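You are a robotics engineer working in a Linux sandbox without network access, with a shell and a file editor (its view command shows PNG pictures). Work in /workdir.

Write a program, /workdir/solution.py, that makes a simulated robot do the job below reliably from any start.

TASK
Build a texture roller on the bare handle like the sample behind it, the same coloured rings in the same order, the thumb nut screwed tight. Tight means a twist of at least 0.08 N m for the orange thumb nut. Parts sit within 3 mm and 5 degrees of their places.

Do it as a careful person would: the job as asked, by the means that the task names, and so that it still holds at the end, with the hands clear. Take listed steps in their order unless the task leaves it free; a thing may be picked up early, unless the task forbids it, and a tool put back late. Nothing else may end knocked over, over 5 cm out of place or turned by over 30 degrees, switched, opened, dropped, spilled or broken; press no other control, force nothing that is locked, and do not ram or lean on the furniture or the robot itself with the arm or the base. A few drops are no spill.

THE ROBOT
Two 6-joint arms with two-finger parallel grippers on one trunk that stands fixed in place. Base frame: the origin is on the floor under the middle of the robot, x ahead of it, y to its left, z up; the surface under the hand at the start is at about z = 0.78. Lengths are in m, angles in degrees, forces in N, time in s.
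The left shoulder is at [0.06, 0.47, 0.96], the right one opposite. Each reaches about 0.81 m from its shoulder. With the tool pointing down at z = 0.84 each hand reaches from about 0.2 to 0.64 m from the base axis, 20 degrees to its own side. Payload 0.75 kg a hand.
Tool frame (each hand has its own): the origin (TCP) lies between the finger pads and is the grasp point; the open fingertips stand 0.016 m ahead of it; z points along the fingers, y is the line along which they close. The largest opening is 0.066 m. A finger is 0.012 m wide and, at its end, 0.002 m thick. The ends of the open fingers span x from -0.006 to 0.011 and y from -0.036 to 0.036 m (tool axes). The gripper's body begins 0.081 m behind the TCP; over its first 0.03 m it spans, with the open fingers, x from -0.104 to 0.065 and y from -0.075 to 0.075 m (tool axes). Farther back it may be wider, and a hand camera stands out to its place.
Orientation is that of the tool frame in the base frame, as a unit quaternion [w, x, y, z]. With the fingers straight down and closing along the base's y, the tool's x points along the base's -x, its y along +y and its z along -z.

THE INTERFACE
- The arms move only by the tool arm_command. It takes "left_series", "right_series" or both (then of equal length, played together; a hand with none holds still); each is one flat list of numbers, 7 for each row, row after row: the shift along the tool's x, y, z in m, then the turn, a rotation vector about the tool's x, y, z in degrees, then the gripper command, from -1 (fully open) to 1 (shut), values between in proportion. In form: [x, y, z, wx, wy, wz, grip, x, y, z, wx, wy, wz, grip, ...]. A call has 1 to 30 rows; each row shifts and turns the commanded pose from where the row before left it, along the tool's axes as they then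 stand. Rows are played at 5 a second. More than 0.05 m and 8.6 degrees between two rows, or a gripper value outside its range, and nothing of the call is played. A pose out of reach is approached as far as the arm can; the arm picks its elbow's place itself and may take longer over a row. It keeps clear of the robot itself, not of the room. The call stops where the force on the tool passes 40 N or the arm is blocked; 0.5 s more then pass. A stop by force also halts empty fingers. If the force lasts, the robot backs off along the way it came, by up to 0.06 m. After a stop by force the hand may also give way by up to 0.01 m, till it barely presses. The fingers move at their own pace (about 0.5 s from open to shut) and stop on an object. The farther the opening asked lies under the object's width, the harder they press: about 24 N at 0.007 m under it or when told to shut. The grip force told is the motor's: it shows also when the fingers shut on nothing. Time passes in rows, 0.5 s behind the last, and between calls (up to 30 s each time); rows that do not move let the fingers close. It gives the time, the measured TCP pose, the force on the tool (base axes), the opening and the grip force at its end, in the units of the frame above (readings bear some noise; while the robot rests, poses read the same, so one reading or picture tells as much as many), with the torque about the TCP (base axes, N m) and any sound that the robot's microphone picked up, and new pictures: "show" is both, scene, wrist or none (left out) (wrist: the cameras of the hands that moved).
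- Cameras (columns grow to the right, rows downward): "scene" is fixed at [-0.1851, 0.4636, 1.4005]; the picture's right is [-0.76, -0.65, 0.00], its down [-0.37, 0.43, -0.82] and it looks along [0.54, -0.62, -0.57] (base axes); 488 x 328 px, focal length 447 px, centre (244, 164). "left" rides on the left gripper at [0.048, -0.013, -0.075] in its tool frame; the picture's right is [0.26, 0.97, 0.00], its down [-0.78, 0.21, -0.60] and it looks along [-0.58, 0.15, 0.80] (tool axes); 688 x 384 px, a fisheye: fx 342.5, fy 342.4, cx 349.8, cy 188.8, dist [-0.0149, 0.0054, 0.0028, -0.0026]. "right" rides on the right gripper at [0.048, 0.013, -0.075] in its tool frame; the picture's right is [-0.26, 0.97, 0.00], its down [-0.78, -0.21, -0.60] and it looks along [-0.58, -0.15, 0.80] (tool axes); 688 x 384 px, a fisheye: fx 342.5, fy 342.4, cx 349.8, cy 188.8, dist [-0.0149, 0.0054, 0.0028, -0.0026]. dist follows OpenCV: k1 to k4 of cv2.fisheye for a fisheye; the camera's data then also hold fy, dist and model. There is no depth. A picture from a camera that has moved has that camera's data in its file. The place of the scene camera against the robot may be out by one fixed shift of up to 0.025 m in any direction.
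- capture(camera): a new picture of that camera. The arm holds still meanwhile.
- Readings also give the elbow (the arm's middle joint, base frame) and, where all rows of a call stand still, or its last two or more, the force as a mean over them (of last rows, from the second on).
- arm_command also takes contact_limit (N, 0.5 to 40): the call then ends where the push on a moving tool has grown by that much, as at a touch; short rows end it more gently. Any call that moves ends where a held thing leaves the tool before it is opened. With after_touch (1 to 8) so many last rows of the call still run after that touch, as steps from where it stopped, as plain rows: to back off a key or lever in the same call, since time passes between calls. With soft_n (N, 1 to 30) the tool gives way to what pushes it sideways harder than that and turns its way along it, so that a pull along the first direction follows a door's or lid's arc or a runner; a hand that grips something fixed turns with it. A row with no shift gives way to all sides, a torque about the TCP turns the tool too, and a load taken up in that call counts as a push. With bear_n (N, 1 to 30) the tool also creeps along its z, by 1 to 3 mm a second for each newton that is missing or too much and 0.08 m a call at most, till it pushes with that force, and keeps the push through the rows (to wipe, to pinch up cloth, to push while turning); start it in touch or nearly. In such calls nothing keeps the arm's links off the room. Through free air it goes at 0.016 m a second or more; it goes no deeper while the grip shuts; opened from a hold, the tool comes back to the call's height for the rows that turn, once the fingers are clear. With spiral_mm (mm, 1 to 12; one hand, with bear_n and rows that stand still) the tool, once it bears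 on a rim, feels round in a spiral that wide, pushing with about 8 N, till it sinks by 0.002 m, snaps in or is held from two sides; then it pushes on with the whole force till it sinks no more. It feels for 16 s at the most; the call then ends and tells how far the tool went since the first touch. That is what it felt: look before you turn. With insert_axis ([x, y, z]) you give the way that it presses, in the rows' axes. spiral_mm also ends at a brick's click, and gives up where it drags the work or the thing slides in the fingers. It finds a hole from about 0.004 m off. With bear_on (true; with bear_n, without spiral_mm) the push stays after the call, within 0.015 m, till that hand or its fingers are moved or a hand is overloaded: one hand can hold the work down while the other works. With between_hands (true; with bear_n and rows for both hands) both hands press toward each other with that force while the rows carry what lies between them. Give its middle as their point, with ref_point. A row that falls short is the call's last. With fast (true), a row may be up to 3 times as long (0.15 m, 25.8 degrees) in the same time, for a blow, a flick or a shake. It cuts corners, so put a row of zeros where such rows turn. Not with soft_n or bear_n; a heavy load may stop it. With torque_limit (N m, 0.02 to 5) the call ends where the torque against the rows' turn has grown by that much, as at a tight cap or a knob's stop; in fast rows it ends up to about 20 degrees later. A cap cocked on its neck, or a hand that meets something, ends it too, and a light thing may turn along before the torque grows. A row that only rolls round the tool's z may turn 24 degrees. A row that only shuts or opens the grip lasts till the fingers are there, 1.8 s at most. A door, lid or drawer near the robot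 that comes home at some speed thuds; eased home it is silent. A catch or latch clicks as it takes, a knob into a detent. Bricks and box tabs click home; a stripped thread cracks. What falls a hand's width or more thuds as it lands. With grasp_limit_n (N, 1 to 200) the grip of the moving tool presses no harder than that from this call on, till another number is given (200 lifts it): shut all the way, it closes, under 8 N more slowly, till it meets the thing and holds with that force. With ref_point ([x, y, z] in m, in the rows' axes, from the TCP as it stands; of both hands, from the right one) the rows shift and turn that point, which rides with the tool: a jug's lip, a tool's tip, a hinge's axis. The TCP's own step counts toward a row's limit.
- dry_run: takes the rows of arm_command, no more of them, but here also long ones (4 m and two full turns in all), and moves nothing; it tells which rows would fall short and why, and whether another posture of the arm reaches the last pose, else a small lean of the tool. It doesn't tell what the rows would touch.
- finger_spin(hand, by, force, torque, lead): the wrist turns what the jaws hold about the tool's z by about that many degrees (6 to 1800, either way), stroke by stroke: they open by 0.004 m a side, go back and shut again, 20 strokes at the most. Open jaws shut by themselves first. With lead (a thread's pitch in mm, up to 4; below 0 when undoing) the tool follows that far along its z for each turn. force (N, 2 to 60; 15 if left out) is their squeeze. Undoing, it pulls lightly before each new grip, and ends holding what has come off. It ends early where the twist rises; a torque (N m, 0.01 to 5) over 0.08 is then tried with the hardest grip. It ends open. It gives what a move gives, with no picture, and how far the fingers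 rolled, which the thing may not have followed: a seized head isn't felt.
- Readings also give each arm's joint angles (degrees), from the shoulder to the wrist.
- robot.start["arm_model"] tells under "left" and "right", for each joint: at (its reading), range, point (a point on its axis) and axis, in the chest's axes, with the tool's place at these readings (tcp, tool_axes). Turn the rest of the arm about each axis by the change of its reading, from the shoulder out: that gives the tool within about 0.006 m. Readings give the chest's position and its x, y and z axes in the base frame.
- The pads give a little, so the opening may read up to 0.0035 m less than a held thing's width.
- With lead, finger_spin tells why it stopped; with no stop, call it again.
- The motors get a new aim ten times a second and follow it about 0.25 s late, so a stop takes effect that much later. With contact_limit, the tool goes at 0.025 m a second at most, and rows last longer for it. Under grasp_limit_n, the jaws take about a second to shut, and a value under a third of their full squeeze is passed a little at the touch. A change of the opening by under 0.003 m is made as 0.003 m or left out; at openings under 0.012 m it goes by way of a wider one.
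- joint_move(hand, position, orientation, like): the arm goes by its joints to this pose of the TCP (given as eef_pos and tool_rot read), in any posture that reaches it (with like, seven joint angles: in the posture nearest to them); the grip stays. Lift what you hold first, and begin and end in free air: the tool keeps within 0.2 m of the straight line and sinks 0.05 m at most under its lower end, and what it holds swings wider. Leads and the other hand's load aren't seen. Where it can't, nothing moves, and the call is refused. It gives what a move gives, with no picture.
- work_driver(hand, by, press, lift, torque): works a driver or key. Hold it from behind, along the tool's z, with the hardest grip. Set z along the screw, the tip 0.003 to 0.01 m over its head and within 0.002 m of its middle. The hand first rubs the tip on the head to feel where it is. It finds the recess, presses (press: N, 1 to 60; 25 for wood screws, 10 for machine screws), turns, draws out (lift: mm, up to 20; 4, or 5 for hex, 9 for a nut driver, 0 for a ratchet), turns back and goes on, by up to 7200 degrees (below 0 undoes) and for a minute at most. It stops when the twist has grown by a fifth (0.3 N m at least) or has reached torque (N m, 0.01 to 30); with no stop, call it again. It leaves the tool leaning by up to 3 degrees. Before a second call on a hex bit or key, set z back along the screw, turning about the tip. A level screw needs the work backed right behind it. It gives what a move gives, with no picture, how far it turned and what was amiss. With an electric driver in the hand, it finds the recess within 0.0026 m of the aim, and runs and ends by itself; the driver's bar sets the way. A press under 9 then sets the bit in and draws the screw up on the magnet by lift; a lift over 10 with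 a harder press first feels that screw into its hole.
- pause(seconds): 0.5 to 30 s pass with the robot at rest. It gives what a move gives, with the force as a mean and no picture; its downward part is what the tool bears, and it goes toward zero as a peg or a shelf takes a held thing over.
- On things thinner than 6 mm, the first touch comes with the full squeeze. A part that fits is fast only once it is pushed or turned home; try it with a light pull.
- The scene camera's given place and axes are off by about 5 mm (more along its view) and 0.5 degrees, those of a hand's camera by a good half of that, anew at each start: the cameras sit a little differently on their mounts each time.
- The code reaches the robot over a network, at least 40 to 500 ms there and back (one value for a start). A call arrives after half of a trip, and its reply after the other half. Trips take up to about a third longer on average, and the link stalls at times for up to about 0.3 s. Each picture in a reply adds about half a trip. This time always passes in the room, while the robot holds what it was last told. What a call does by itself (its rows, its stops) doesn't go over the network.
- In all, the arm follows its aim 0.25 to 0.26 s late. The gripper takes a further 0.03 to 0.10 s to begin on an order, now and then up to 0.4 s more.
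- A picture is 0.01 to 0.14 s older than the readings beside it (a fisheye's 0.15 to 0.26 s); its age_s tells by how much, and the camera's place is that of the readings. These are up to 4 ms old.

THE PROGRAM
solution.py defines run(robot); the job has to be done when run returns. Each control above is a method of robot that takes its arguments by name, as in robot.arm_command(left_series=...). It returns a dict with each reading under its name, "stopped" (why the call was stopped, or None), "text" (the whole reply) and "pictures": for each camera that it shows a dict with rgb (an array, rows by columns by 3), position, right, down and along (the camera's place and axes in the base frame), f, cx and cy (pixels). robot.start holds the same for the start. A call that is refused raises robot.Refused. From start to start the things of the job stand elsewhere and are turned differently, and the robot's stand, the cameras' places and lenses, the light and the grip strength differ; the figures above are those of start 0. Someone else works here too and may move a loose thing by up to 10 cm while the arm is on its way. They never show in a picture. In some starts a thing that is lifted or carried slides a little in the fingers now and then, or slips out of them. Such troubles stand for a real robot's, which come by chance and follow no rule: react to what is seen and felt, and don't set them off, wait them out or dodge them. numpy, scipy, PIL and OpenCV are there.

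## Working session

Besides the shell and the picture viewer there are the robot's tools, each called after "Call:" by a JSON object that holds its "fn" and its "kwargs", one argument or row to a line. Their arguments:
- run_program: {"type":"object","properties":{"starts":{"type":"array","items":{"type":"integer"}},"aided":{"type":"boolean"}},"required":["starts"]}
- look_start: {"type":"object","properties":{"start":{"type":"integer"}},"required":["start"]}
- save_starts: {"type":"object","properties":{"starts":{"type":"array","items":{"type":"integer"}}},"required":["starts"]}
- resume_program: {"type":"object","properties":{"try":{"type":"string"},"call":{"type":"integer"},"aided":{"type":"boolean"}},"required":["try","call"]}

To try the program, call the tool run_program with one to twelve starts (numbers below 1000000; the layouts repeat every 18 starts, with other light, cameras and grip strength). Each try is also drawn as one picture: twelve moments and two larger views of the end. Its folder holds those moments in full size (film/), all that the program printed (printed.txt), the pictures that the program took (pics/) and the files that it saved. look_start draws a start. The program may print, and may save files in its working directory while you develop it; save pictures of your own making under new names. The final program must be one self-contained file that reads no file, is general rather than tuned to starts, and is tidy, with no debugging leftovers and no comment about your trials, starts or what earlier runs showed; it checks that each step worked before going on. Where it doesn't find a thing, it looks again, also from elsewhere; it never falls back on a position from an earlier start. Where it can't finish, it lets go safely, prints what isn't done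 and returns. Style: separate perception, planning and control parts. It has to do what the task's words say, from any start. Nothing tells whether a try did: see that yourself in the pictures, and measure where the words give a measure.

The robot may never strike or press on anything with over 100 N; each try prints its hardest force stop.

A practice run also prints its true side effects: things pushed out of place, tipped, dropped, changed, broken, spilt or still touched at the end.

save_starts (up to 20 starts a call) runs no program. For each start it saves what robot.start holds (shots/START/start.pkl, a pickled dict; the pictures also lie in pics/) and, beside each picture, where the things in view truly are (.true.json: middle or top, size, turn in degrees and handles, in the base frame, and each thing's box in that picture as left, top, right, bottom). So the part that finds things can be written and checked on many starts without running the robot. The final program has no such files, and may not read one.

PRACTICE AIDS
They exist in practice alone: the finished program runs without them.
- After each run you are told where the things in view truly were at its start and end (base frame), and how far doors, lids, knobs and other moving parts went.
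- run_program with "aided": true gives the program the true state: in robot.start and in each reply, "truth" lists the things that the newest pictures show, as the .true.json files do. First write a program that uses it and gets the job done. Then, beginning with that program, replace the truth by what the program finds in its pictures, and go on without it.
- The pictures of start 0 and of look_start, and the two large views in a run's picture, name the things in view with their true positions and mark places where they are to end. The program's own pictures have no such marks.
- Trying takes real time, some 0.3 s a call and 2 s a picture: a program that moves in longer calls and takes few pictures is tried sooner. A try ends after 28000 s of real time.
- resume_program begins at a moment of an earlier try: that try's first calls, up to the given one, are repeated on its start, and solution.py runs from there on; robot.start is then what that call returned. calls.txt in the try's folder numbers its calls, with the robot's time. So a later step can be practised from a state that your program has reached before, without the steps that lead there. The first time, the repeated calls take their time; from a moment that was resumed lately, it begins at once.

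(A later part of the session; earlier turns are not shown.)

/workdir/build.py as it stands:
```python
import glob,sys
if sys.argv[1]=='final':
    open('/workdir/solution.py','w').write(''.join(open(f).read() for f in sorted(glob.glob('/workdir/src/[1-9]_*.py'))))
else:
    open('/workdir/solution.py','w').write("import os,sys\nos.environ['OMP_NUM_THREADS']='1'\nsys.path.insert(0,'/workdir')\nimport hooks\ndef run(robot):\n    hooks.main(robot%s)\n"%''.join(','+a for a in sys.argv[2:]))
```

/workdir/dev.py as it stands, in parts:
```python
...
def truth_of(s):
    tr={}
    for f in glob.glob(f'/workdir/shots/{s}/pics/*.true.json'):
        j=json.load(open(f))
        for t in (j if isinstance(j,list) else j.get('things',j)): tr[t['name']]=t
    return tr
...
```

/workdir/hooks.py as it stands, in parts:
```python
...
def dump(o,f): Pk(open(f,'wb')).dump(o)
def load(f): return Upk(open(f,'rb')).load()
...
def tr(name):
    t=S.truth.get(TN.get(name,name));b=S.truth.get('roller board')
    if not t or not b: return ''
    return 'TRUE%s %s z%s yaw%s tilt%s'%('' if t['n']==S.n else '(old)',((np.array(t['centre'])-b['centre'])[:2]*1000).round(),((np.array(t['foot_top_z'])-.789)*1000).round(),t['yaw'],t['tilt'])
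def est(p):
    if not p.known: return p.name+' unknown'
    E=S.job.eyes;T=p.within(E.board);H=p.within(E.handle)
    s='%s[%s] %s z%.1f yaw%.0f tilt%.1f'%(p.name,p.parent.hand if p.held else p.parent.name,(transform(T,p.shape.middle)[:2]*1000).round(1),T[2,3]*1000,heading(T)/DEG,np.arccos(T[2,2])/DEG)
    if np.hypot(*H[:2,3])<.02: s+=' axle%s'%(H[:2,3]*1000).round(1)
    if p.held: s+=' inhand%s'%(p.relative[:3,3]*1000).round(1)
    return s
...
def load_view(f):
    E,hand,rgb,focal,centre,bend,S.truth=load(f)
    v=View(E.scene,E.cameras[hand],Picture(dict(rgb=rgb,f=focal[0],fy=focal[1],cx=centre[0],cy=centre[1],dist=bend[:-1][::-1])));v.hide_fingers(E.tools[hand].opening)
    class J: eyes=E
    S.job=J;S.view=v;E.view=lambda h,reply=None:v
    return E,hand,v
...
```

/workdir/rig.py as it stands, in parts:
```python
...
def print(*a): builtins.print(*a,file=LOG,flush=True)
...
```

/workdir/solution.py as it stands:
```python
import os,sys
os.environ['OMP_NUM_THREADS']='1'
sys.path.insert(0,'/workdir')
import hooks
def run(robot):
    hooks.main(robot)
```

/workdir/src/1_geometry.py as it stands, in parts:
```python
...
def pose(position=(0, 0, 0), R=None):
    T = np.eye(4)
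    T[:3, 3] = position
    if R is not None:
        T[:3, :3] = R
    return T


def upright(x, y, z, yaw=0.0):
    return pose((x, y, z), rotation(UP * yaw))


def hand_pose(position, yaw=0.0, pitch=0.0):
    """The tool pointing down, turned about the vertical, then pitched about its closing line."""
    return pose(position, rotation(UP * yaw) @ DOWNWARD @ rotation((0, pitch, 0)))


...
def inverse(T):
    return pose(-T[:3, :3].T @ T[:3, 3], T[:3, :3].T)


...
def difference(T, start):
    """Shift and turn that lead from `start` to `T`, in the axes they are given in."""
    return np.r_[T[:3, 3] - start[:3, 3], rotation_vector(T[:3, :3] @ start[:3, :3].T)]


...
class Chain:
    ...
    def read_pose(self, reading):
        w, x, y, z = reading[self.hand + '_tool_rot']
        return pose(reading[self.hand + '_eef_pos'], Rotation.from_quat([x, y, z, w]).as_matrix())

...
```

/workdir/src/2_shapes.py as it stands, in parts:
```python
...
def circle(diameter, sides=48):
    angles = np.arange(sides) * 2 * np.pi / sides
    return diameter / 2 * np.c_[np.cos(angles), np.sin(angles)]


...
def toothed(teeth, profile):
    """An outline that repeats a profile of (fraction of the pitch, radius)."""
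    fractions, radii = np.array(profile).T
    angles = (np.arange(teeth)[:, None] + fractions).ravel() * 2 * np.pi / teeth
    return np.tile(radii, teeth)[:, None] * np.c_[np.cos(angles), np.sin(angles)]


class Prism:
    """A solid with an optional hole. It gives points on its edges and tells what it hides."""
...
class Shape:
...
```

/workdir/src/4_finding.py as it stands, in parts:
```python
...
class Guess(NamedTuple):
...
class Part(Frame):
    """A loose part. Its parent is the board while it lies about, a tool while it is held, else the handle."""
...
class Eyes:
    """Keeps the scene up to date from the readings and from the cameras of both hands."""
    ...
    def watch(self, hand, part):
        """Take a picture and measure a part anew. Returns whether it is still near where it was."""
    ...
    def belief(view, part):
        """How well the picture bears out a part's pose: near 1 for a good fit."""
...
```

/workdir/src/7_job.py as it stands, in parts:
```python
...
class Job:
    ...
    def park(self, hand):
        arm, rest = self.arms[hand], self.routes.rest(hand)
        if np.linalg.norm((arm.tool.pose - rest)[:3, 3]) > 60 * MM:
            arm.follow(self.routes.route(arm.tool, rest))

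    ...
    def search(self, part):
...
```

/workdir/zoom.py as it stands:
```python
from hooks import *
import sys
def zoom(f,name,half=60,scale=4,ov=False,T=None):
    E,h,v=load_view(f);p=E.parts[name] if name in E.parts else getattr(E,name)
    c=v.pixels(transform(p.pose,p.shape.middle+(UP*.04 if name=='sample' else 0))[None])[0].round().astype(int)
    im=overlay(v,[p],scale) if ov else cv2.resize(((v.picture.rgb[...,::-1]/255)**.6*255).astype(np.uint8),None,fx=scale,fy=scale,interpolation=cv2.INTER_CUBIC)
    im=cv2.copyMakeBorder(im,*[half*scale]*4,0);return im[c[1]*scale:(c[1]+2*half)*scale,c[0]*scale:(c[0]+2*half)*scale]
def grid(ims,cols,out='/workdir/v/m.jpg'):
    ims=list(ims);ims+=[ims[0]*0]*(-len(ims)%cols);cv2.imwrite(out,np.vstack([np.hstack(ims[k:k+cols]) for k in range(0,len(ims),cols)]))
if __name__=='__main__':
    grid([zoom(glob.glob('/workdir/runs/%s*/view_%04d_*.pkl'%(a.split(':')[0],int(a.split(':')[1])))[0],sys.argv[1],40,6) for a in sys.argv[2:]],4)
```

View /workdir/v/m.jpg

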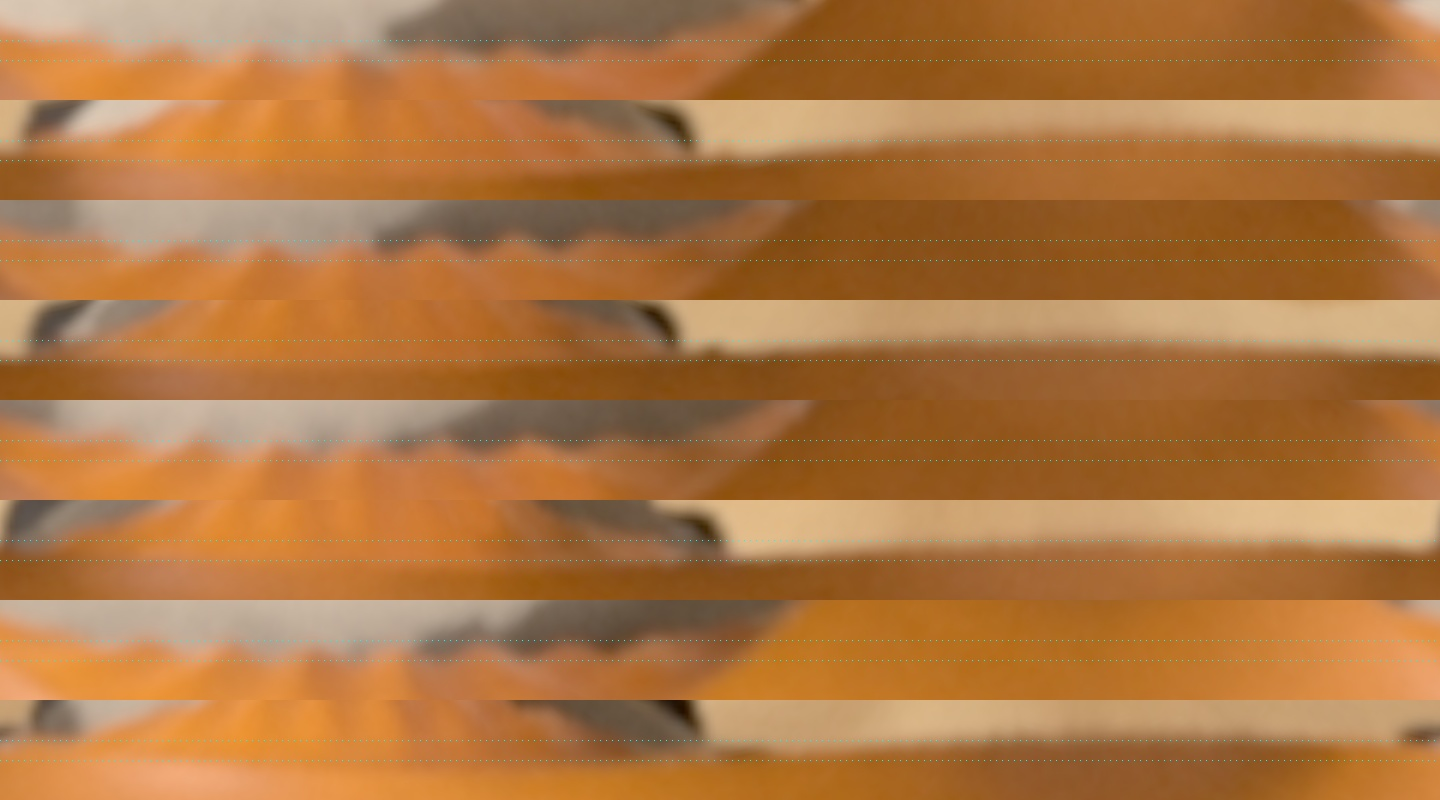

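```bash
cd /workdir && export OMP_NUM_THREADS=1 && cat > t15.py <<'E'
from zoom import *
import dev,sys
g=lambda a:glob.glob('/workdir/runs/%s*/view_%04d_*.pkl'%(a.split(':')[0],int(a.split(':')[1])))[0]
L=['012_start1:%d'%k for k in (340,342,352,368,370,377,379,385,391,397,407,410,413,415,429,439,444,450,455,463,468,473,484)]+['012_start0:%d'%k for k in (310,312,317,321,336)]
def variant(name):
    if name=='flute': body=toothed(18,[(0,13.0),(.25,12.45),(.5,12.2),(.75,12.45)])
    else: body=circle(25.1)
    return Shape([Prism(body,0,12.5,step=.8,rim=False),Prism(circle(24.4),12.5,13.8,step=.8,walls=False)])
name=sys.argv[1]
KINDS['nut'].shapes[0]=variant(name)
def turned(self,parent,local,deviation):
    yaws=np.arange(-10,10,4)*DEG if name=='flute' else [0.]
    return [Guess(self.kind.shapes[0],parent,local@upright(0,0,0,y),deviation) for y in yaws]
Part.turned=turned
def in_hand(self,part): return [part.turned(part.parent,part.relative,self.IN_HAND*np.array([1,1,1,1,2,1]))]
Eyes.in_hand=in_hand
ims=[]
for a in L:
    E,h,v=load_view(g(a));p=E.parts['nut'];r=E.watch(h,p)
    print(a,r,est(p),'b%.2f'%(E.belief(v,p) if p.known else 0),tr('nut'))
E
python t15.py flute; python t15.py circle
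```

```text
012_start1:340 True nut[board] [ -40.1 -266.6] z0.2 yaw-2 tilt0.2 b0.99 TRUE(old) [ -41. -266.] z[ 0. 14.] yaw69.0 tilt0
012_start1:342 True nut[board] [ -40.2 -266.6] z0.2 yaw-2 tilt0.2 b0.91 TRUE(old) [ -41. -266.] z[ 0. 14.] yaw69.0 tilt0
012_start1:352 True nut[right] [-94.3 -47.3] z28.5 yaw61 tilt1.4 inhand[ 3.4 -0.  18.1] b0.99 TRUE(old) [-95. -47.] z[28. 43.] yaw131.0 tilt1
012_start1:368 True nut[board] [-90.7 -46. ] z0.2 yaw66 tilt0.1 b0.86 TRUE(old) [-91. -46.] z[ 0. 14.] yaw136.0 tilt0
012_start1:370 True nut[board] [-90.4 -45.6] z-0.1 yaw65 tilt0.1 b1.00 TRUE(old) [-91. -46.] z[ 0. 14.] yaw136.0 tilt0
012_start1:377 True nut[left] [-49.7  37. ] z118.3 yaw53 tilt1.5 axle[ 0.2 -3.1] inhand[ 3.6  0.1 18.8] b0.85 TRUE(old) [-50.  37.] z[118. 133.] yaw122.0 tilt1
012_start1:379 False nut[left] [-49.   38.7] z128.5 yaw-29 tilt0.7 axle[ 1.  -1.6] inhand[10.9 -1.5 25.5] b-0.21 TRUE(old) [-55.  26.] z[119. 149.] yaw41.0 tilt32
012_start1:385 True nut[left] [-51.6  38.6] z105.5 yaw-25 tilt0.3 axle[-1.5 -1.7] inhand[ 3.6 -0.1 16.9] b0.66 TRUE(old) [-52.  37.] z[102. 120.] yaw44.0 tilt7
012_start1:391 True nut[left] [-50.5  40.9] z111.0 yaw-26 tilt1.5 axle[-0.6  0.7] inhand[ 3.9 -0.1 15.4] b0.80 TRUE(old) [-51.  39.] z[104. 125.] yaw44.0 tilt11
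012_start1:397 True nut[left] [-50.5  39.9] z111.7 yaw-25 tilt1.2 axle[-0.4 -0.1] inhand[ 4.  -0.1 15. ] b0.84 TRUE(old) [-51.  38.] z[104. 126.] yaw43.0 tilt14
012_start1:407 True nut[left] [-50.5  40.3] z102.9 yaw-26 tilt1.4 axle[-0.3  0.2] inhand[ 4.1 -0.1 14.8] b0.75 TRUE(old) [-51.  39.] z[ 95. 117.] yaw43.0 tilt14
012_start1:410 True nut[handle] [-50.1  40.2] z99.3 yaw-6 tilt1.2 axle[-0.3  0.6] b0.85 TRUE(old) [-50.  40.] z[ 98. 112.] yaw44.0 tilt0
012_start1:413 True nut[handle] [-50.   39.6] z98.5 yaw-6 tilt1.4 axle[0.2 0. ] b0.90 TRUE(old) [-50.  40.] z[ 98. 112.] yaw44.0 tilt0
012_start1:415 True nut[handle] [-50.2  39.7] z98.3 yaw-6 tilt1.2 axle[-0.1  0. ] b0.96 TRUE(old) [-50.  40.] z[ 98. 112.] yaw44.0 tilt0
012_start1:429 True nut[handle] [-50.4  39.7] z97.3 yaw-6 tilt1.1 axle[0.  0.1] b0.97 TRUE(old) [-51.  40.] z[ 97. 111.] yaw104.0 tilt0
012_start1:439 True nut[handle] [-50.1  39.7] z96.5 yaw-5 tilt0.9 axle[0.2 0. ] b0.95 TRUE(old) [-50.  40.] z[ 97. 111.] yaw165.0 tilt0
012_start1:444 True nut[handle] [-49.7  39.8] z95.9 yaw-4 tilt0.8 axle[0.2 0. ] b0.95 TRUE(old) [-50.  40.] z[ 96. 110.] yaw-134.0 tilt0
012_start1:450 True nut[handle] [-49.8  39.4] z95.1 yaw-3 tilt0.8 axle[ 0.3 -0.1] b0.93 TRUE(old) [-50.  40.] z[ 95. 109.] yaw-74.0 tilt0
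012_start1:455 True nut[handle] [-50.2  39.5] z94.3 yaw-3 tilt1.0 axle[-0. -0.] b0.94 TRUE(old) [-51.  40.] z[ 94. 108.] yaw-14.0 tilt0
012_start1:463 True nut[handle] [-50.4  39.2] z93.3 yaw-3 tilt1.1 axle[ 0.  -0.2] b0.92 TRUE(old) [-51.  40.] z[ 93. 107.] yaw47.0 tilt0
012_start1:468 True nut[handle] [-50.4  39.2] z92.7 yaw-1 tilt1.2 axle[ 0.  -0.3] b0.86 TRUE(old) [-51.  40.] z[ 92. 106.] yaw108.0 tilt0
012_start1:473 True nut[handle] [-50.3  39.1] z92.7 yaw3 tilt1.1 axle[ 0.  -0.1] b0.89 TRUE(old) [-51.  40.] z[ 92. 106.] yaw54.0 tilt0
012_start1:484 True nut[handle] [-49.2  39.4] z92.6 yaw-7 tilt0.8 axle[-0.1 -0.3] b0.91 TRUE(old) [-50.  40.] z[ 92. 106.] yaw44.0 tilt0
012_start0:310 True nut[board] [ -20.1 -370.5] z-8.7 yaw4 tilt0.2 b0.84 TRUE(old) [ -17. -370.] z[-9.  5.] yaw-26.0 tilt0
012_start0:312 True nut[board] [ -19.  -371.2] z-8.4 yaw4 tilt0.1 b0.97 TRUE(old) [ -17. -370.] z[-9.  5.] yaw-26.0 tilt0
012_start0:317 True nut[right] [-52.9  39. ] z125.6 yaw63 tilt0.9 axle[-2.2 -1.1] inhand[ 5.2 -0.  17.3] b0.97 TRUE(old) [-52.  40.] z[125. 139.] yaw33.0 tilt1
012_start0:321 True nut[right] [-51.8  38.5] z110.6 yaw63 tilt1.7 axle[-1.1 -1.3] inhand[ 5.2 -0.  17.3] b0.96 TRUE(old) [-51.  39.] z[110. 125.] yaw33.0 tilt2
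012_start0:336 True nut[right] [-52.4  38.9] z102.5 yaw61 tilt1.9 axle[-1.7 -1. ] inhand[ 5.4 -0.1 17. ] b0.96 TRUE(old) [-51.  40.] z[101. 117.] yaw33.0 tilt2
012_start1:340 True nut[board] [ -40.1 -266.6] z0.2 yaw-0 tilt0.2 b1.01 TRUE(old) [ -41. -266.] z[ 0. 14.] yaw69.0 tilt0
012_start1:342 True nut[board] [ -40.1 -266.5] z0.0 yaw1 tilt0.1 b0.87 TRUE(old) [ -41. -266.] z[ 0. 14.] yaw69.0 tilt0
012_start1:352 True nut[right] [-94.4 -47.2] z28.4 yaw60 tilt1.0 inhand[ 3.2  0.  18.3] b0.92 TRUE(old) [-95. -47.] z[28. 43.] yaw131.0 tilt1
012_start1:368 True nut[board] [-90.7 -46. ] z0.3 yaw60 tilt0.0 b0.89 TRUE(old) [-91. -46.] z[ 0. 14.] yaw136.0 tilt0
012_start1:370 True nut[board] [-90.5 -45.6] z-0.1 yaw60 tilt0.1 b0.87 TRUE(old) [-91. -46.] z[ 0. 14.] yaw136.0 tilt0
012_start1:377 True nut[left] [-49.7  37. ] z118.3 yaw46 tilt1.8 axle[ 0.3 -3.1] inhand[ 3.6  0.1 18.9] b0.84 TRUE(old) [-50.  37.] z[118. 133.] yaw122.0 tilt1
012_start1:379 False nut[left] [-49.   38.7] z128.5 yaw-29 tilt0.7 axle[ 1.  -1.6] inhand[10.9 -1.5 25.5] b-0.17 TRUE(old) [-55.  26.] z[119. 149.] yaw41.0 tilt32
012_start1:385 True nut[left] [-51.4  39.3] z107.3 yaw-31 tilt1.9 axle[-1.5 -1.1] inhand[ 4.4 -0.4 15.3] b0.68 TRUE(old) [-52.  37.] z[102. 120.] yaw44.0 tilt7
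012_start1:391 True nut[left] [-50.4  41.3] z112.1 yaw-31 tilt3.1 axle[-0.5  0.7] inhand[ 4.3 -0.1 14.4] b0.81 TRUE(old) [-51.  39.] z[104. 125.] yaw44.0 tilt11
012_start1:397 True nut[left] [-50.4  40. ] z111.9 yaw-30 tilt0.2 axle[-0.3 -0.3] inhand[ 4.   0.  14.8] b0.82 TRUE(old) [-51.  38.] z[104. 126.] yaw43.0 tilt14
012_start1:407 True nut[left] [-50.5  40.3] z103.0 yaw-31 tilt0.7 axle[-0.3  0.1] inhand[ 4.1 -0.1 14.6] b0.73 TRUE(old) [-51.  39.] z[ 95. 117.] yaw43.0 tilt14
012_start1:410 True nut[handle] [-50.1  40.2] z99.1 yaw0 tilt1.7 axle[-0.4  0.4] b0.86 TRUE(old) [-50.  40.] z[ 98. 112.] yaw44.0 tilt0
012_start1:413 True nut[handle] [-50.   39.6] z98.4 yaw-0 tilt1.2 axle[0.1 0.1] b0.95 TRUE(old) [-50.  40.] z[ 98. 112.] yaw44.0 tilt0
012_start1:415 True nut[handle] [-50.2  39.7] z98.2 yaw-1 tilt1.3 axle[-0.1  0.1] b0.99 TRUE(old) [-50.  40.] z[ 98. 112.] yaw44.0 tilt0
012_start1:429 True nut[handle] [-50.5  39.7] z97.2 yaw-0 tilt0.9 axle[-0.   0.2] b0.95 TRUE(old) [-51.  40.] z[ 97. 111.] yaw104.0 tilt0
012_start1:439 True nut[handle] [-50.1  39.8] z96.3 yaw-0 tilt0.6 axle[0.1 0.1] b0.96 TRUE(old) [-50.  40.] z[ 97. 111.] yaw165.0 tilt0
012_start1:444 True nut[handle] [-49.8  39.9] z95.7 yaw-1 tilt0.5 axle[0.1 0.1] b0.95 TRUE(old) [-50.  40.] z[ 96. 110.] yaw-134.0 tilt0
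012_start1:450 True nut[handle] [-49.9  39.5] z95.0 yaw-1 tilt0.7 axle[ 0.2 -0.1] b0.91 TRUE(old) [-50.  40.] z[ 95. 109.] yaw-74.0 tilt0
012_start1:455 True nut[handle] [-50.3  39.5] z94.3 yaw-1 tilt0.9 axle[-0.1  0. ] b0.96 TRUE(old) [-51.  40.] z[ 94. 108.] yaw-14.0 tilt0
012_start1:463 True nut[handle] [-50.4  39.2] z93.2 yaw0 tilt0.8 axle[-0.1 -0.2] b0.91 TRUE(old) [-51.  40.] z[ 93. 107.] yaw47.0 tilt0
012_start1:468 True nut[handle] [-50.4  39.3] z92.5 yaw1 tilt1.0 axle[-0.  -0.2] b0.92 TRUE(old) [-51.  40.] z[ 92. 106.] yaw108.0 tilt0
012_start1:473 True nut[handle] [-50.4  39.1] z92.7 yaw1 tilt0.9 axle[-0.  -0.2] b0.89 TRUE(old) [-51.  40.] z[ 92. 106.] yaw54.0 tilt0
012_start1:484 True nut[handle] [-49.3  39.5] z92.6 yaw2 tilt0.9 axle[-0.1 -0.3] b0.92 TRUE(old) [-50.  40.] z[ 92. 106.] yaw44.0 tilt0
012_start0:310 True nut[board] [ -19.9 -370.6] z-8.8 yaw1 tilt0.1 b0.82 TRUE(old) [ -17. -370.] z[-9.  5.] yaw-26.0 tilt0
012_start0:312 True nut[board] [ -18.9 -371.3] z-8.5 yaw0 tilt0.1 b0.96 TRUE(old) [ -17. -370.] z[-9.  5.] yaw-26.0 tilt0
012_start0:317 True nut[right] [-52.9  39.1] z125.4 yaw60 tilt1.1 axle[-2.1 -1. ] inhand[ 5.1 -0.1 17.4] b0.89 TRUE(old) [-52.  40.] z[125. 139.] yaw33.0 tilt1
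012_start0:321 True nut[right] [-51.8  38.5] z110.6 yaw60 tilt1.6 axle[-1.  -1.4] inhand[ 5.3 -0.1 17.3] b0.94 TRUE(old) [-51.  39.] z[110. 125.] yaw33.0 tilt2
012_start0:336 True nut[right] [-52.4  39. ] z102.4 yaw60 tilt1.9 axle[-1.7 -0.9] inhand[ 5.4 -0.1 17.2] b0.96 TRUE(old) [-51.  40.] z[101. 117.] yaw33.0 tilt2
```

```bash
cd /workdir && cat > probe.py <<'E'
import re
robot=S.robot.r
out=[]
for hand,side in (('right',-1),('left',1)):
    arm=j.arms[hand]
    for y,z,yaw,pitch in product((-0.12,-0.04,0.04,0.12,0.2),(0.81,0.91),(0,60,120,180,-60,-120),(0,-25,25)):
        if hand=='left' and (z>.9 or pitch): continue
        y=y*side
        Ts=[hand_pose((0.42,y,z+.03),yaw*DEG,pitch*DEG)]+[hand_pose((x,y,z),yaw*DEG,pitch*DEG) for x in np.arange(0.38,0.155,-0.01)]
        last=arm.command;rows=[]
        for T in Ts:
            d=difference(inverse(last)@T,np.eye(4));rows+=[*d[:3],*np.degrees(d[3:]),-1];last=T
        try: text=robot.dry_run(**{hand+'_series':[float(r) for r in rows]})['text']
        except robot.Refused as e: text='REFUSED '+str(e)
        out.append((hand,y,z,yaw,pitch,text))
pickle.dump(out,open('probe.pkl','wb'))
for o in out[:6]: print(o)
E
python build.py dev "script='probe.py'"; python - <<'E'
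from dev import *
for s in (0,3,7,11):
    t=truth_of(s);b=t['roller board']['centre']
    print(s,b,[(n,((np.array(x['centre'])-b)[:2]*1000).round(),x['foot_top_z'],x.get('size')) for n,x in t.items() if not any(k in n for k in ('ring','core','disc','washer','nut','roller'))])
E
```

```text
0 [0.368, -0.025, 0.79] [('black marker', array([ 185., -273.]), [0.779, 0.796], [0.135, 0.015, 0.015]), ('black ink pad lid', array([225., -99.]), [0.789, 0.8], [0.092, 0.064, 0.011]), ('black ink pad', array([225., -99.]), [0.78, 0.794], [0.092, 0.064, 0.014])]Traceback (most recent call last):
  File "<stdin>", line 4, in <module>
KeyError: 'foot_top_z'
```

Call:
{"fn": "run_program", "kwargs": {
  "starts": [0],
  "aided": true
}}

```text
start 0: the program ran to its end; ended at 21 s after 210 calls; force stops 0; side effects: none; picture: runs/013_start0/film.png
truly, at the start (base frame, m): square core middle [0.266, -0.146, 0.822], turned -45.0 degrees; blue texture ring middle [0.368, 0.203, 0.795], turned -90.0 degrees; yellow texture ring middle [0.446, 0.123, 0.795], turned -90.0 degrees; red texture ring middle [0.29, 0.203, 0.795], turned -90.0 degrees; green texture ring middle [0.29, 0.123, 0.795], turned -90.0 degrees; black texture ring middle [0.446, 0.203, 0.795], turned -90.0 degrees; white end disc middle [0.418, -0.257, 0.799], turned -90.0 degrees; steel washer middle [0.323, -0.193, 0.798], turned -90.0 degrees; orange thumb nut middle [0.349, -0.396, 0.787], turned -26.0 degrees; bare roller handle middle [0.318, -0.053, 0.84], turned -90.0 degrees; sample roller middle [0.446, -0.049, 0.842], turned -90.0 degrees; roller board middle [0.368, -0.025, 0.79], turned -90.0 degrees; purple texture ring middle [0.368, 0.123, 0.795], turned -90.0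 degrees; black marker middle [0.553, -0.298, 0.788], turned -137.0 degrees; black ink pad lid middle [0.593, -0.124, 0.794], turned -138.0 degrees; black ink pad middle [0.593, -0.124, 0.787], turned -138.0 degrees
truly, at the end (base frame, m): square core middle [0.266, -0.146, 0.822], turned -45.0 degrees; blue texture ring middle [0.368, 0.203, 0.795], turned -90.0 degrees; yellow texture ring middle [0.446, 0.123, 0.795], turned -90.0 degrees; red texture ring middle [0.29, 0.203, 0.795], turned -90.0 degrees; green texture ring middle [0.29, 0.123, 0.795], turned -90.0 degrees; black texture ring middle [0.446, 0.203, 0.795], turned -90.0 degrees; white end disc middle [0.418, -0.257, 0.799], turned -90.0 degrees; steel washer middle [0.323, -0.193, 0.798], turned -90.0 degrees; orange thumb nut middle [0.349, -0.396, 0.787], turned -26.0 degrees; bare roller handle middle [0.318, -0.053, 0.84], turned -90.0 degrees; sample roller middle [0.446, -0.049, 0.842], turned -90.0 degrees; roller board middle [0.368, -0.025, 0.79], turned -90.0 degrees; purple texture ring middle [0.368, 0.123, 0.795], turned -90.0 degrees; black marker middle [0.553, -0.298, 0.788], turned -137.0 degrees; black ink pad lid middle [0.593, -0.124, 0.794], turned -138.0 degrees; black ink pad middle [0.593, -0.124, 0.787], turned -138.0 degrees
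('right', 0.12, 0.81, 0, 0, 'right hand would fall short: row 1, 2, 3, 4, 5, 6, 7, 8, 9, 10, 11, 12, 13, 14, 15, 16, 17, 18, 19, 20, 21, 22, 23, 24 (row 1: the arm would meet the other arm; short by 0.2 m and 0.0 degrees; no clear posture reaches the last pose from here)')
('right', 0.12, 0.81, 0, -25, 'right hand would fall short: row 1, 2, 3, 4, 5, 6, 7, 8, 9, 10, 11, 12, 13, 14, 15, 16, 17, 18, 19, 20, 21, 22, 23, 24 (row 1: the arm would meet the other arm; short by 0.249 m and 13.0 degrees; no clear posture reaches the last pose from here)')
('right', 0.12, 0.81, 0, 25, 'right hand would fall short: row 1, 2, 3, 4, 5, 6, 7, 8, 9, 10, 11, 12, 13, 14, 15, 16, 17, 18, 19, 20, 21, 22, 23, 24 (row 1: the arm is stretched; short by 0.187 m and 9.0 degrees; no clear posture reaches the last pose from here)')
('right', 0.12, 0.81, 60, 0, 'right hand would fall short: row 1, 2, 3, 4, 5, 6, 7, 8, 9, 10, 11, 12, 13, 14, 15, 16, 17, 18, 19, 20, 21, 22, 23, 24 (row 1: the arm would meet the other arm; short by 0.2 m and 24.0 degrees; no clear posture reaches the last pose from here)')
('right', 0.12, 0.81, 60, -25, 'right hand would fall short: row 1, 2, 3, 4, 5, 6, 7, 8, 9, 10, 11, 12, 13, 14, 15, 16, 17, 18, 19, 20, 21, 22, 23, 24 (row 1: the arm would meet the other arm; short by 0.136 m and 18.0 degrees; no clear posture reaches the last pose from here)')
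('right', 0.12, 0.81, 60, 25, 'right hand would fall short: row 1, 2, 3, 4, 5, 6, 7, 8, 9, 10, 11, 12, 13, 14, 15, 16, 17, 18, 19, 20, 21, 22, 23, 24 (row 1: the arm would meet the other arm; short by 0.234 m and 31.0 degrees; no clear posture reaches the last pose from here)')
0 end cpu 1
```

```bash
cd /workdir && cat > probe.py <<'E'
import re
robot=S.robot.r
for h in HANDS: j.park(h)
out=[]
for hand,side in (('right',-1),('left',1)):
    arm=j.arms[hand]
    for y,z,yaw,pitch in product((-0.06,0.0,0.06,0.12,0.2,0.3),(0.81,0.91),(0,60,120,179,-60,-120),(0,-25,25)):
        if hand=='left' and (z>.9 or pitch): continue
        y=y*side
        Ts=[hand_pose((0.35,side*.2,z+.05),yaw*DEG/2,0),hand_pose((0.35,y,z+.0),yaw*DEG,pitch*DEG)]+[hand_pose((x,y,z),yaw*DEG,pitch*DEG) for x in np.arange(0.34,0.135,-0.01)]
        last=arm.command;rows=[]
        for T in Ts:
            d=difference(inverse(last)@T,np.eye(4));rows+=[*d[:3],*np.degrees(d[3:]),-1];last=T
        try: text=robot.dry_run(**{hand+'_series':[float(r) for r in rows]})['text']
        except robot.Refused as e: text='REFUSED '+str(e)
        out.append((hand,y,z,yaw,pitch,text))
pickle.dump(out,open('probe.pkl','wb'))
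E
python - <<'E'
from dev import *
for s in range(18):
    t=truth_of(s);b=t['roller board']['centre']
    print(s,b[:2],[(n,tuple(int(v) for v in ((np.array(x['centre'])-b)[:2]*1000).round()),x.get('foot_top_z',[0,0])[1]) for n,x in t.items() if 'centre' in x and not any(k in n for k in ('ring','core','disc','washer','nut','roller'))])
E
```

```text
0 [0.368, -0.025] [('black marker', (185, -273), 0.796), ('black ink pad lid', (225, -99), 0.8), ('black ink pad', (225, -99), 0.794)]
1 [0.418, 0.075] [('black marker', (185, -273), 0.796), ('ochre paint tube cap', (245, -215), 0.82), ('white paper scrap', (236, -171), 0)]
2 [0.418, -0.025] [('black marker', (185, -273), 0.796), ('black ink pad lid', (225, -99), 0.8)]
3 [0.368, -0.075] [('black marker', (185, -273), 0.796), ('sponge', (272, 210), 0), ('black ink pad lid', (225, -99), 0.8)]
4 [0.518, 0.075] [('black marker', (185, -273), 0.796)]
5 [0.518, 0.025] []
6 [0.368, -0.025] [('black marker', (185, -273), 0.796), ('ochre paint tube cap', (245, -215), 0.82), ('black ink pad lid', (225, -99), 0.8)]
7 [0.468, 0.025] [('black marker', (185, -273), 0.796), ('ochre paint tube cap', (245, -215), 0.82), ('black ink pad lid', (225, -99), 0.8)]
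8 [0.368, 0.075] [('black marker', (185, -273), 0.796), ('black ink pad lid', (225, -99), 0.8), ('black ink pad', (225, -99), 0.794)]
9 [0.368, 0.025] [('black marker', (185, -273), 0.796), ('ochre paint tube cap', (245, -215), 0.82), ('white paper scrap', (236, -171), 0)]
10 [0.368, -0.025] [('black marker', (185, -273), 0.796), ('sponge', (272, 210), 0), ('black ink pad lid', (225, -99), 0.8)]
11 [0.518, 0.125] [('black marker', (185, -273), 0.796)]
12 [0.468, 0.025] [('black marker', (185, -273), 0.796)]
13 [0.468, 0.075] [('black ink pad lid', (225, -99), 0.8)]
14 [0.518, 0.025] []
15 [0.468, 0.075] [('black marker', (185, -273), 0.796)]
16 [0.368, 0.075] [('black ink pad lid', (225, -99), 0.8), ('black ink pad', (225, -99), 0.794), ('black marker', (185, -273), 0.796)]
17 [0.468, -0.025] [('black marker', (185, -273), 0.796), ('ochre paint tube cap', (245, -215), 0.82), ('white paper scrap', (236, -171), 0)]
```

Call:
{"fn": "run_program", "kwargs": {
  "starts": [0],
  "aided": true
}}

```text
start 0: the program ran to its end; ended at 33 s after 254 calls; force stops 0; side effects: none; picture: runs/014_start0/film.png
truly, at the start (base frame, m): square core middle [0.266, -0.146, 0.822], turned -45.0 degrees; blue texture ring middle [0.368, 0.203, 0.795], turned -90.0 degrees; yellow texture ring middle [0.446, 0.123, 0.795], turned -90.0 degrees; red texture ring middle [0.29, 0.203, 0.795], turned -90.0 degrees; green texture ring middle [0.29, 0.123, 0.795], turned -90.0 degrees; black texture ring middle [0.446, 0.203, 0.795], turned -90.0 degrees; white end disc middle [0.418, -0.257, 0.799], turned -90.0 degrees; steel washer middle [0.323, -0.193, 0.798], turned -90.0 degrees; orange thumb nut middle [0.349, -0.396, 0.787], turned -26.0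 degrees; bare roller handle middle [0.318, -0.053, 0.84], turned -90.0 degrees; sample roller middle [0.446, -0.049, 0.842], turned -90.0 degrees; roller board middle [0.368, -0.025, 0.79], turned -90.0 degrees; purple texture ring middle [0.368, 0.123, 0.795], turned -90.0 degrees; black marker middle [0.553, -0.298, 0.788], turned -137.0 degrees; black ink pad lid middle [0.593, -0.124, 0.794], turned -138.0 degrees; black ink pad middle [0.593, -0.124, 0.787], turned -138.0 degrees
truly, at the end (base frame, m): square core middle [0.266, -0.146, 0.822], turned -45.0 degrees; blue texture ring middle [0.368, 0.203, 0.795], turned -90.0 degrees; yellow texture ring middle [0.446, 0.123, 0.795], turned -90.0 degrees; red texture ring middle [0.29, 0.203, 0.795], turned -90.0 degrees; green texture ring middle [0.29, 0.123, 0.795], turned -90.0 degrees; black texture ring middle [0.446, 0.203, 0.795], turned -90.0 degrees; white end disc middle [0.418, -0.257, 0.799], turned -90.0 degrees; steel washer middle [0.323, -0.193, 0.798], turned -90.0 degrees; orange thumb nut middle [0.349, -0.396, 0.787], turned -26.0 degrees; purple texture ring middle [0.368, 0.123, 0.795], turned -90.0 degrees; black marker middle [0.553, -0.298, 0.788], turned -137.0 degrees; bare roller handle middle [0.318, -0.053, 0.84], turned -90.0 degrees; ochre paint tube cap middle [0.613, -0.24, 0.799], turned 118.0 degrees; white paper scrap middle [0.604, -0.196, 0.78], its own corners [[0.57, -0.192, 0.78], [0.578, -0.256, 0.78], [0.633, -0.18, 0.78], [0.633, -0.153, 0.78]], 100% lying open; roller board middle [0.368, -0.025, 0.79], turned -90.0 degrees; paint palette middle [0.675, -0.354, 0.788], turned -89.0 degrees
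2 end cpu 1
```

```bash
cd /workdir && python - <<'E'
import pickle,re,collections
out=pickle.load(open('runs/014_start0/probe.pkl','rb'))
T=collections.defaultdict(dict)
for h,y,z,yaw,p,t in out:
    m=re.search(r'short: row (\d+).*?\(row \d+: ([^;]*);',t)
    T[h,z,p,y][yaw]='   -  ' if not m else '%3d %-2s'%(370-10*int(m[1]),{'the arm would meet the robot\'s body':'B','the arm is stretched':'s'}.get(m[2],m[2][-8:]))
for k in sorted(T): print(k,' | '.join('%d:%s'%(a,b) for a,b in T[k].items()))
E
```

```text
('left', 0.81, 0, -0.06) 0:180 B  | 60:220 B  | 120:350 houlder) | 179:350 houlder) | -60:220 B  | -120:220 B 
('left', 0.81, 0, 0.0) 0:180 B  | 60:220 B  | 120:350 houlder) | 179:350 houlder) | -60:220 B  | -120:220 B 
('left', 0.81, 0, 0.06) 0:180 B  | 60:220 B  | 120:320 houlder) | 179:350 houlder) | -60:220 B  | -120:220 B 
('left', 0.81, 0, 0.12) 0:180 B  | 60:220 B  | 120:280 houlder) | 179:350 houlder) | -60:220 B  | -120:220 B 
('left', 0.81, 0, 0.2) 0:180 B  | 60:220 B  | 120:220 houlder) | 179:350 houlder) | -60:220 B  | -120:220 B 
('left', 0.81, 0, 0.3) 0:180 B  | 60:220 B  | 120:220 B  | 179:350 houlder) | -60:220 B  | -120:220 B 
('right', 0.81, -25, -0.3) 0:200 B  | 60:230 B  | 120:210 B  | 179:180 B  | -60:230 B  | -120:210 B 
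('right', 0.81, -25, -0.2) 0:200 B  | 60:230 B  | 120:210 B  | 179:180 B  | -60:230 B  | -120:250 houlder)
('right', 0.81, -25, -0.12) 0:200 B  | 60:230 B  | 120:210 B  | 179:180 B  | -60:230 B  | -120:300 houlder)
('right', 0.81, -25, -0.06) 0:200 B  | 60:230 B  | 120:210 B  | 179:180 B  | -60:230 B  | -120:330 houlder)
('right', 0.81, -25, -0.0) 0:200 B  | 60:230 B  | 120:210 B  | 179:180 B  | -60:230 B  | -120:350 houlder)
('right', 0.81, -25, 0.06) 0:200 B  | 60:230 B  | 120:210 B  | 179:350 houlder) | -60:350 houlder) | -120:350 houlder)
('right', 0.81, 0, -0.3) 0:180 B  | 60:220 B  | 120:220 B  | 179:180 B  | -60:220 B  | -120:220 B 
('right', 0.81, 0, -0.2) 0:180 B  | 60:220 B  | 120:220 B  | 179:180 B  | -60:220 B  | -120:230 houlder)
('right', 0.81, 0, -0.12) 0:180 B  | 60:220 B  | 120:220 B  | 179:180 B  | -60:220 B  | -120:280 houlder)
('right', 0.81, 0, -0.06) 0:180 B  | 60:220 B  | 120:220 B  | 179:180 B  | -60:220 B  | -120:320 houlder)
('right', 0.81, 0, -0.0) 0:180 B  | 60:220 B  | 120:220 B  | 179:180 B  | -60:220 B  | -120:350 houlder)
('right', 0.81, 0, 0.06) 0:350 houlder) | 60:350 houlder) | 120:220 B  | 179:180 B  | -60:220 B  | -120:350 houlder)
('right', 0.81, 25, -0.3) 0:180 B  | 60:210 B  | 120:230 B  | 179:200 B  | -60:210 B  | -120:250 B 
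('right', 0.81, 25, -0.2) 0:180 B  | 60:210 B  | 120:230 B  | 179:200 B  | -60:210 B  | -120:230 B 
('right', 0.81, 25, -0.12) 0:180 B  | 60:210 B  | 120:230 B  | 179:200 B  | -60:210 B  | -120:250 houlder)
('right', 0.81, 25, -0.06) 0:180 B  | 60:210 B  | 120:230 B  | 179:200 B  | -60:210 B  | -120:290 houlder)
('right', 0.81, 25, -0.0) 0:180 B  | 60:350 houlder) | 120:230 B  | 179:200 B  | -60:210 B  | -120:330 houlder)
('right', 0.81, 25, 0.06) 0:350 houlder) | 60:350 houlder) | 120:350 houlder) | 179:200 B  | -60:210 B  | -120:350 houlder)
('right', 0.91, -25, -0.3) 0:   -   | 60:   -   | 120:   -   | 179:   -   | -60:   -   | -120:180 houlder)
('right', 0.91, -25, -0.2) 0:   -   | 60:   -   | 120:   -   | 179:   -   | -60:   -   | -120:240 houlder)
('right', 0.91, -25, -0.12) 0:   -   | 60:   -   | 120:   -   | 179:   -   | -60:   -   | -120:290 houlder)
('right', 0.91, -25, -0.06) 0:   -   | 60:   -   | 120:   -   | 179:   -   | -60:   -   | -120:330 houlder)
('right', 0.91, -25, -0.0) 0:   -   | 60:   -   | 120:   -   | 179:350 s  | -60:350 s  | -120:350 s 
('right', 0.91, -25, 0.06) 0:   -   | 60:   -   | 120:   -   | 179:350 s  | -60:350 s  | -120:350 s 
('right', 0.91, 0, -0.3) 0:   -   | 60:   -   | 120:   -   | 179:   -   | -60:   -   | -120:170 houlder)
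('right', 0.91, 0, -0.2) 0:   -   | 60:   -   | 120:   -   | 179:   -   | -60:   -   | -120:230 houlder)
('right', 0.91, 0, -0.12) 0:   -   | 60:   -   | 120:   -   | 179:   -   | -60:   -   | -120:280 houlder)
('right', 0.91, 0, -0.06) 0:   -   | 60:   -   | 120:   -   | 179:   -   | -60:   -   | -120:320 houlder)
('right', 0.91, 0, -0.0) 0:   -   | 60:   -   | 120:   -   | 179:   -   | -60:   -   | -120:350 houlder)
('right', 0.91, 0, 0.06) 0:350 s  | 60:350 s  | 120:350 s  | 179:350 s  | -60:350 s  | -120:350 houlder)
('right', 0.91, 25, -0.3) 0:   -   | 60:   -   | 120:   -   | 179:   -   | -60:   -   | -120:160 houlder)
('right', 0.91, 25, -0.2) 0:   -   | 60:   -   | 120:   -   | 179:   -   | -60:   -   | -120:220 houlder)
('right', 0.91, 25, -0.12) 0:   -   | 60:   -   | 120:   -   | 179:   -   | -60:   -   | -120:270 houlder)
('right', 0.91, 25, -0.06) 0:   -   | 60:   -   | 120:   -   | 179:   -   | -60:   -   | -120:300 houlder)
('right', 0.91, 25, -0.0) 0:350 s  | 60:350 s  | 120:350 s  | 179:   -   | -60:   -   | -120:340 houlder)
('right', 0.91, 25, 0.06) 0:350 s  | 60:350 s  | 120:350 s  | 179:   -   | -60:   -   | -120:350 houlder)
```

```bash
cd /workdir && python - <<'E'
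import pickle,re,collections
out=pickle.load(open('runs/014_start0/probe.pkl','rb'))
print(collections.Counter(m[1] for o in out for m in [re.search(r'\(row \d+: ([^;]*);',o[5])] if m))
E
sed -n 350,364p runs/012_start1/calls.txt | cut -c1-260; grep -E '^ *3(5[0-9]|6[0-3]) ' runs/012_start1/log.txt | cut -c1-220
export OMP_NUM_THREADS=1; python - <<'E'
from hooks import *
for f in ('0352_right','0368_left'):
    E,h,v=load_view('runs/012_start1/view_%s.pkl'%f)
    t=E.tools['right'];print(t.read_pose[:3,3],t.pose[:3,3],t.joints/DEG,t.error/DEG,t.parent.pose[:3,3])
print(t.chain.limits/DEG)
E
```

```text
Counter({"the arm would meet the robot's body": 111, 'joint 6 at its end (1 is at the shoulder)': 39, 'the arm is stretched': 17, 'joint 2 at its end (1 is at the shoulder)': 10})
350 535.3 s arm_command
351 541.4 s arm_command
352 541.5 s capture
353 543.8 s arm_command
354 544.9 s arm_command
355 545.9 s arm_command
356 547.0 s arm_command
357 548.0 s arm_command
358 549.1 s arm_command
359 550.0 s arm_command
360 550.8 s arm_command
361 551.7 s arm_command
362 552.5 s arm_command
363 554.0 s arm_command
364 556.5 s arm_command
 350   535          shut 24.5
 350   535    deliver nut
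 350   535      set_down nut [-96. -48.   0.] yaw60 lean0
 350   535        travel right [328.  36. 834.] yaw151 lean0
 352   541          watch True nut[right] [-94.8 -48.1] z30.3 yaw58 tilt29.9 inhand[-0.2  0.9 16.3] b0.97 fix0.52 TRUE [-95. -47.] z[28. 43.] yaw131.0 tilt1
 359   550          TEXT right hand out of reach, approached as far as the arm can: row 1 (row 1: the arm would meet the robot's body; short by 0.003 m and 0.0 degrees)
 360   551          TEXT right hand out of reach, approached as far as the arm can: row 1 (row 1: the arm would meet the robot's body; short by 0.004 m and 0.0 degrees)
 361   552          TEXT right hand out of reach, approached as far as the arm can: row 1 (row 1: the arm would meet the robot's body; short by 0.003 m and 1.0 degrees)
 362   552          TEXT right hand out of reach, approached as far as the arm can: row 1 (row 1: the arm would meet the robot's body; short by 0.003 m and 1.0 degrees)
 363   554    pick nut
 363   554        hold 1.0 left [337.  35. 810.] yaw-29 lean0 -> 0.1 handle [ 0.  0. 99.] yaw45 lean0 tool [378. 121. 909.] yaw-44 lean0
[0.32 0.03 0.83] [0.33 0.04 0.84] [ 63.92  51.05  52.33  -3.29  75.6  -85.59] [-0.36 -0.24 -0.84  1.89  1.51 -0.89] [0. 0. 0.]
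[ 0.28 -0.38  1.02] [ 0.29 -0.38  1.02] [ 23.   -26.08 122.98  -1.6   79.67   4.01] [-0.38 -0.2  -0.88  2.03  1.56 -0.92] [0. 0. 0.]
[[-175.  175.]
 [-104.   70.]
 [   2.  178.]
 [-175.  175.]
 [-105.  126.]
 [-175.  175.]]
```

```bash
cd /workdir && cat > probe.py <<'E'
import re
robot=S.robot.r
for h in HANDS: j.park(h)
out=[]
arm=j.arms['right']
for y,z,yaw,pitch in product((-0.2,-0.06,0.035),(0.775,0.79,0.81,0.83,0.86),(151,90,0),(0,-30,30)):
        Ts=[hand_pose((0.35,-.2,z+.05),yaw*DEG/2,0),hand_pose((0.35,y,z+.0),yaw*DEG,pitch*DEG)]+[hand_pose((x,y,z),yaw*DEG,pitch*DEG) for x in np.arange(0.34,0.135,-0.01)]
        last=arm.command;rows=[]
        for T in Ts:
            d=difference(inverse(last)@T,np.eye(4));rows+=[*d[:3],*np.degrees(d[3:]),-1];last=T
        try: text=robot.dry_run(right_series=[float(r) for r in rows])['text']
        except robot.Refused as e: text='REFUSED '+str(e)
        out.append(('right',y,z,yaw,pitch,text))
pickle.dump(out,open('probe.pkl','wb'))
E
```

```text
(no output)
```

Call:
{"fn": "run_program", "kwargs": {
  "starts": [1],
  "aided": true
}}

```text
start 1: the program ran to its end; ended at 25 s after 137 calls; force stops 0; side effects: none; picture: runs/015_start1/film.png
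truly, at the start (base frame, m): square core middle [0.37, -0.285, 0.813], turned -157.0 degrees; blue texture ring middle [0.418, 0.303, 0.795], turned -90.0 degrees; yellow texture ring middle [0.496, 0.223, 0.795], turned -90.0 degrees; red texture ring middle [0.34, 0.303, 0.795], turned -90.0 degrees; green texture ring middle [0.34, 0.223, 0.795], turned -90.0 degrees; black texture ring middle [0.496, 0.303, 0.795], turned -90.0 degrees; white end disc middle [0.468, -0.157, 0.799], turned -90.0 degrees; steel washer middle [0.373, -0.093, 0.798], turned -90.0 degrees; orange thumb nut middle [0.378, -0.191, 0.796], turned 69.0 degrees; bare roller handle middle [0.368, 0.047, 0.84], turned -90.0 degrees; sample roller middle [0.496, 0.051, 0.842], turned -90.0 degrees; roller board middle [0.418, 0.075, 0.79], turned -90.0 degrees; purple texture ring middle [0.418, 0.223, 0.795], turned -90.0 degrees; black marker middle [0.603, -0.198, 0.788], turned -137.0 degrees; ochre paint tube cap middle [0.663, -0.14, 0.799], turned 118.0 degrees; white paper scrap middle [0.654, -0.096, 0.78], its own corners [[0.62, -0.092, 0.78], [0.628, -0.156, 0.78], [0.683, -0.08, 0.78], [0.683, -0.053, 0.78]], 100% lying open
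truly, at the end (base frame, m): square core middle [0.37, -0.285, 0.813], turned -157.0 degrees; blue texture ring middle [0.418, 0.303, 0.795], turned -90.0 degrees; yellow texture ring middle [0.496, 0.223, 0.795], turned -90.0 degrees; red texture ring middle [0.34, 0.303, 0.795], turned -90.0 degrees; green texture ring middle [0.34, 0.223, 0.795], turned -90.0 degrees; black texture ring middle [0.496, 0.303, 0.795], turned -90.0 degrees; white end disc middle [0.468, -0.157, 0.799], turned -90.0 degrees; steel washer middle [0.373, -0.093, 0.798], turned -90.0 degrees; orange thumb nut middle [0.378, -0.191, 0.796], turned 69.0 degrees; purple texture ring middle [0.418, 0.223, 0.795], turned -90.0 degrees; sample roller middle [0.496, 0.051, 0.842], turned -90.0 degrees; bare roller handle middle [0.368, 0.047, 0.84], turned -90.0 degrees; roller board middle [0.418, 0.075, 0.79], turned -90.0 degrees; black marker middle [0.603, -0.198, 0.788], turned -137.0 degrees
2 end cpu 1
```

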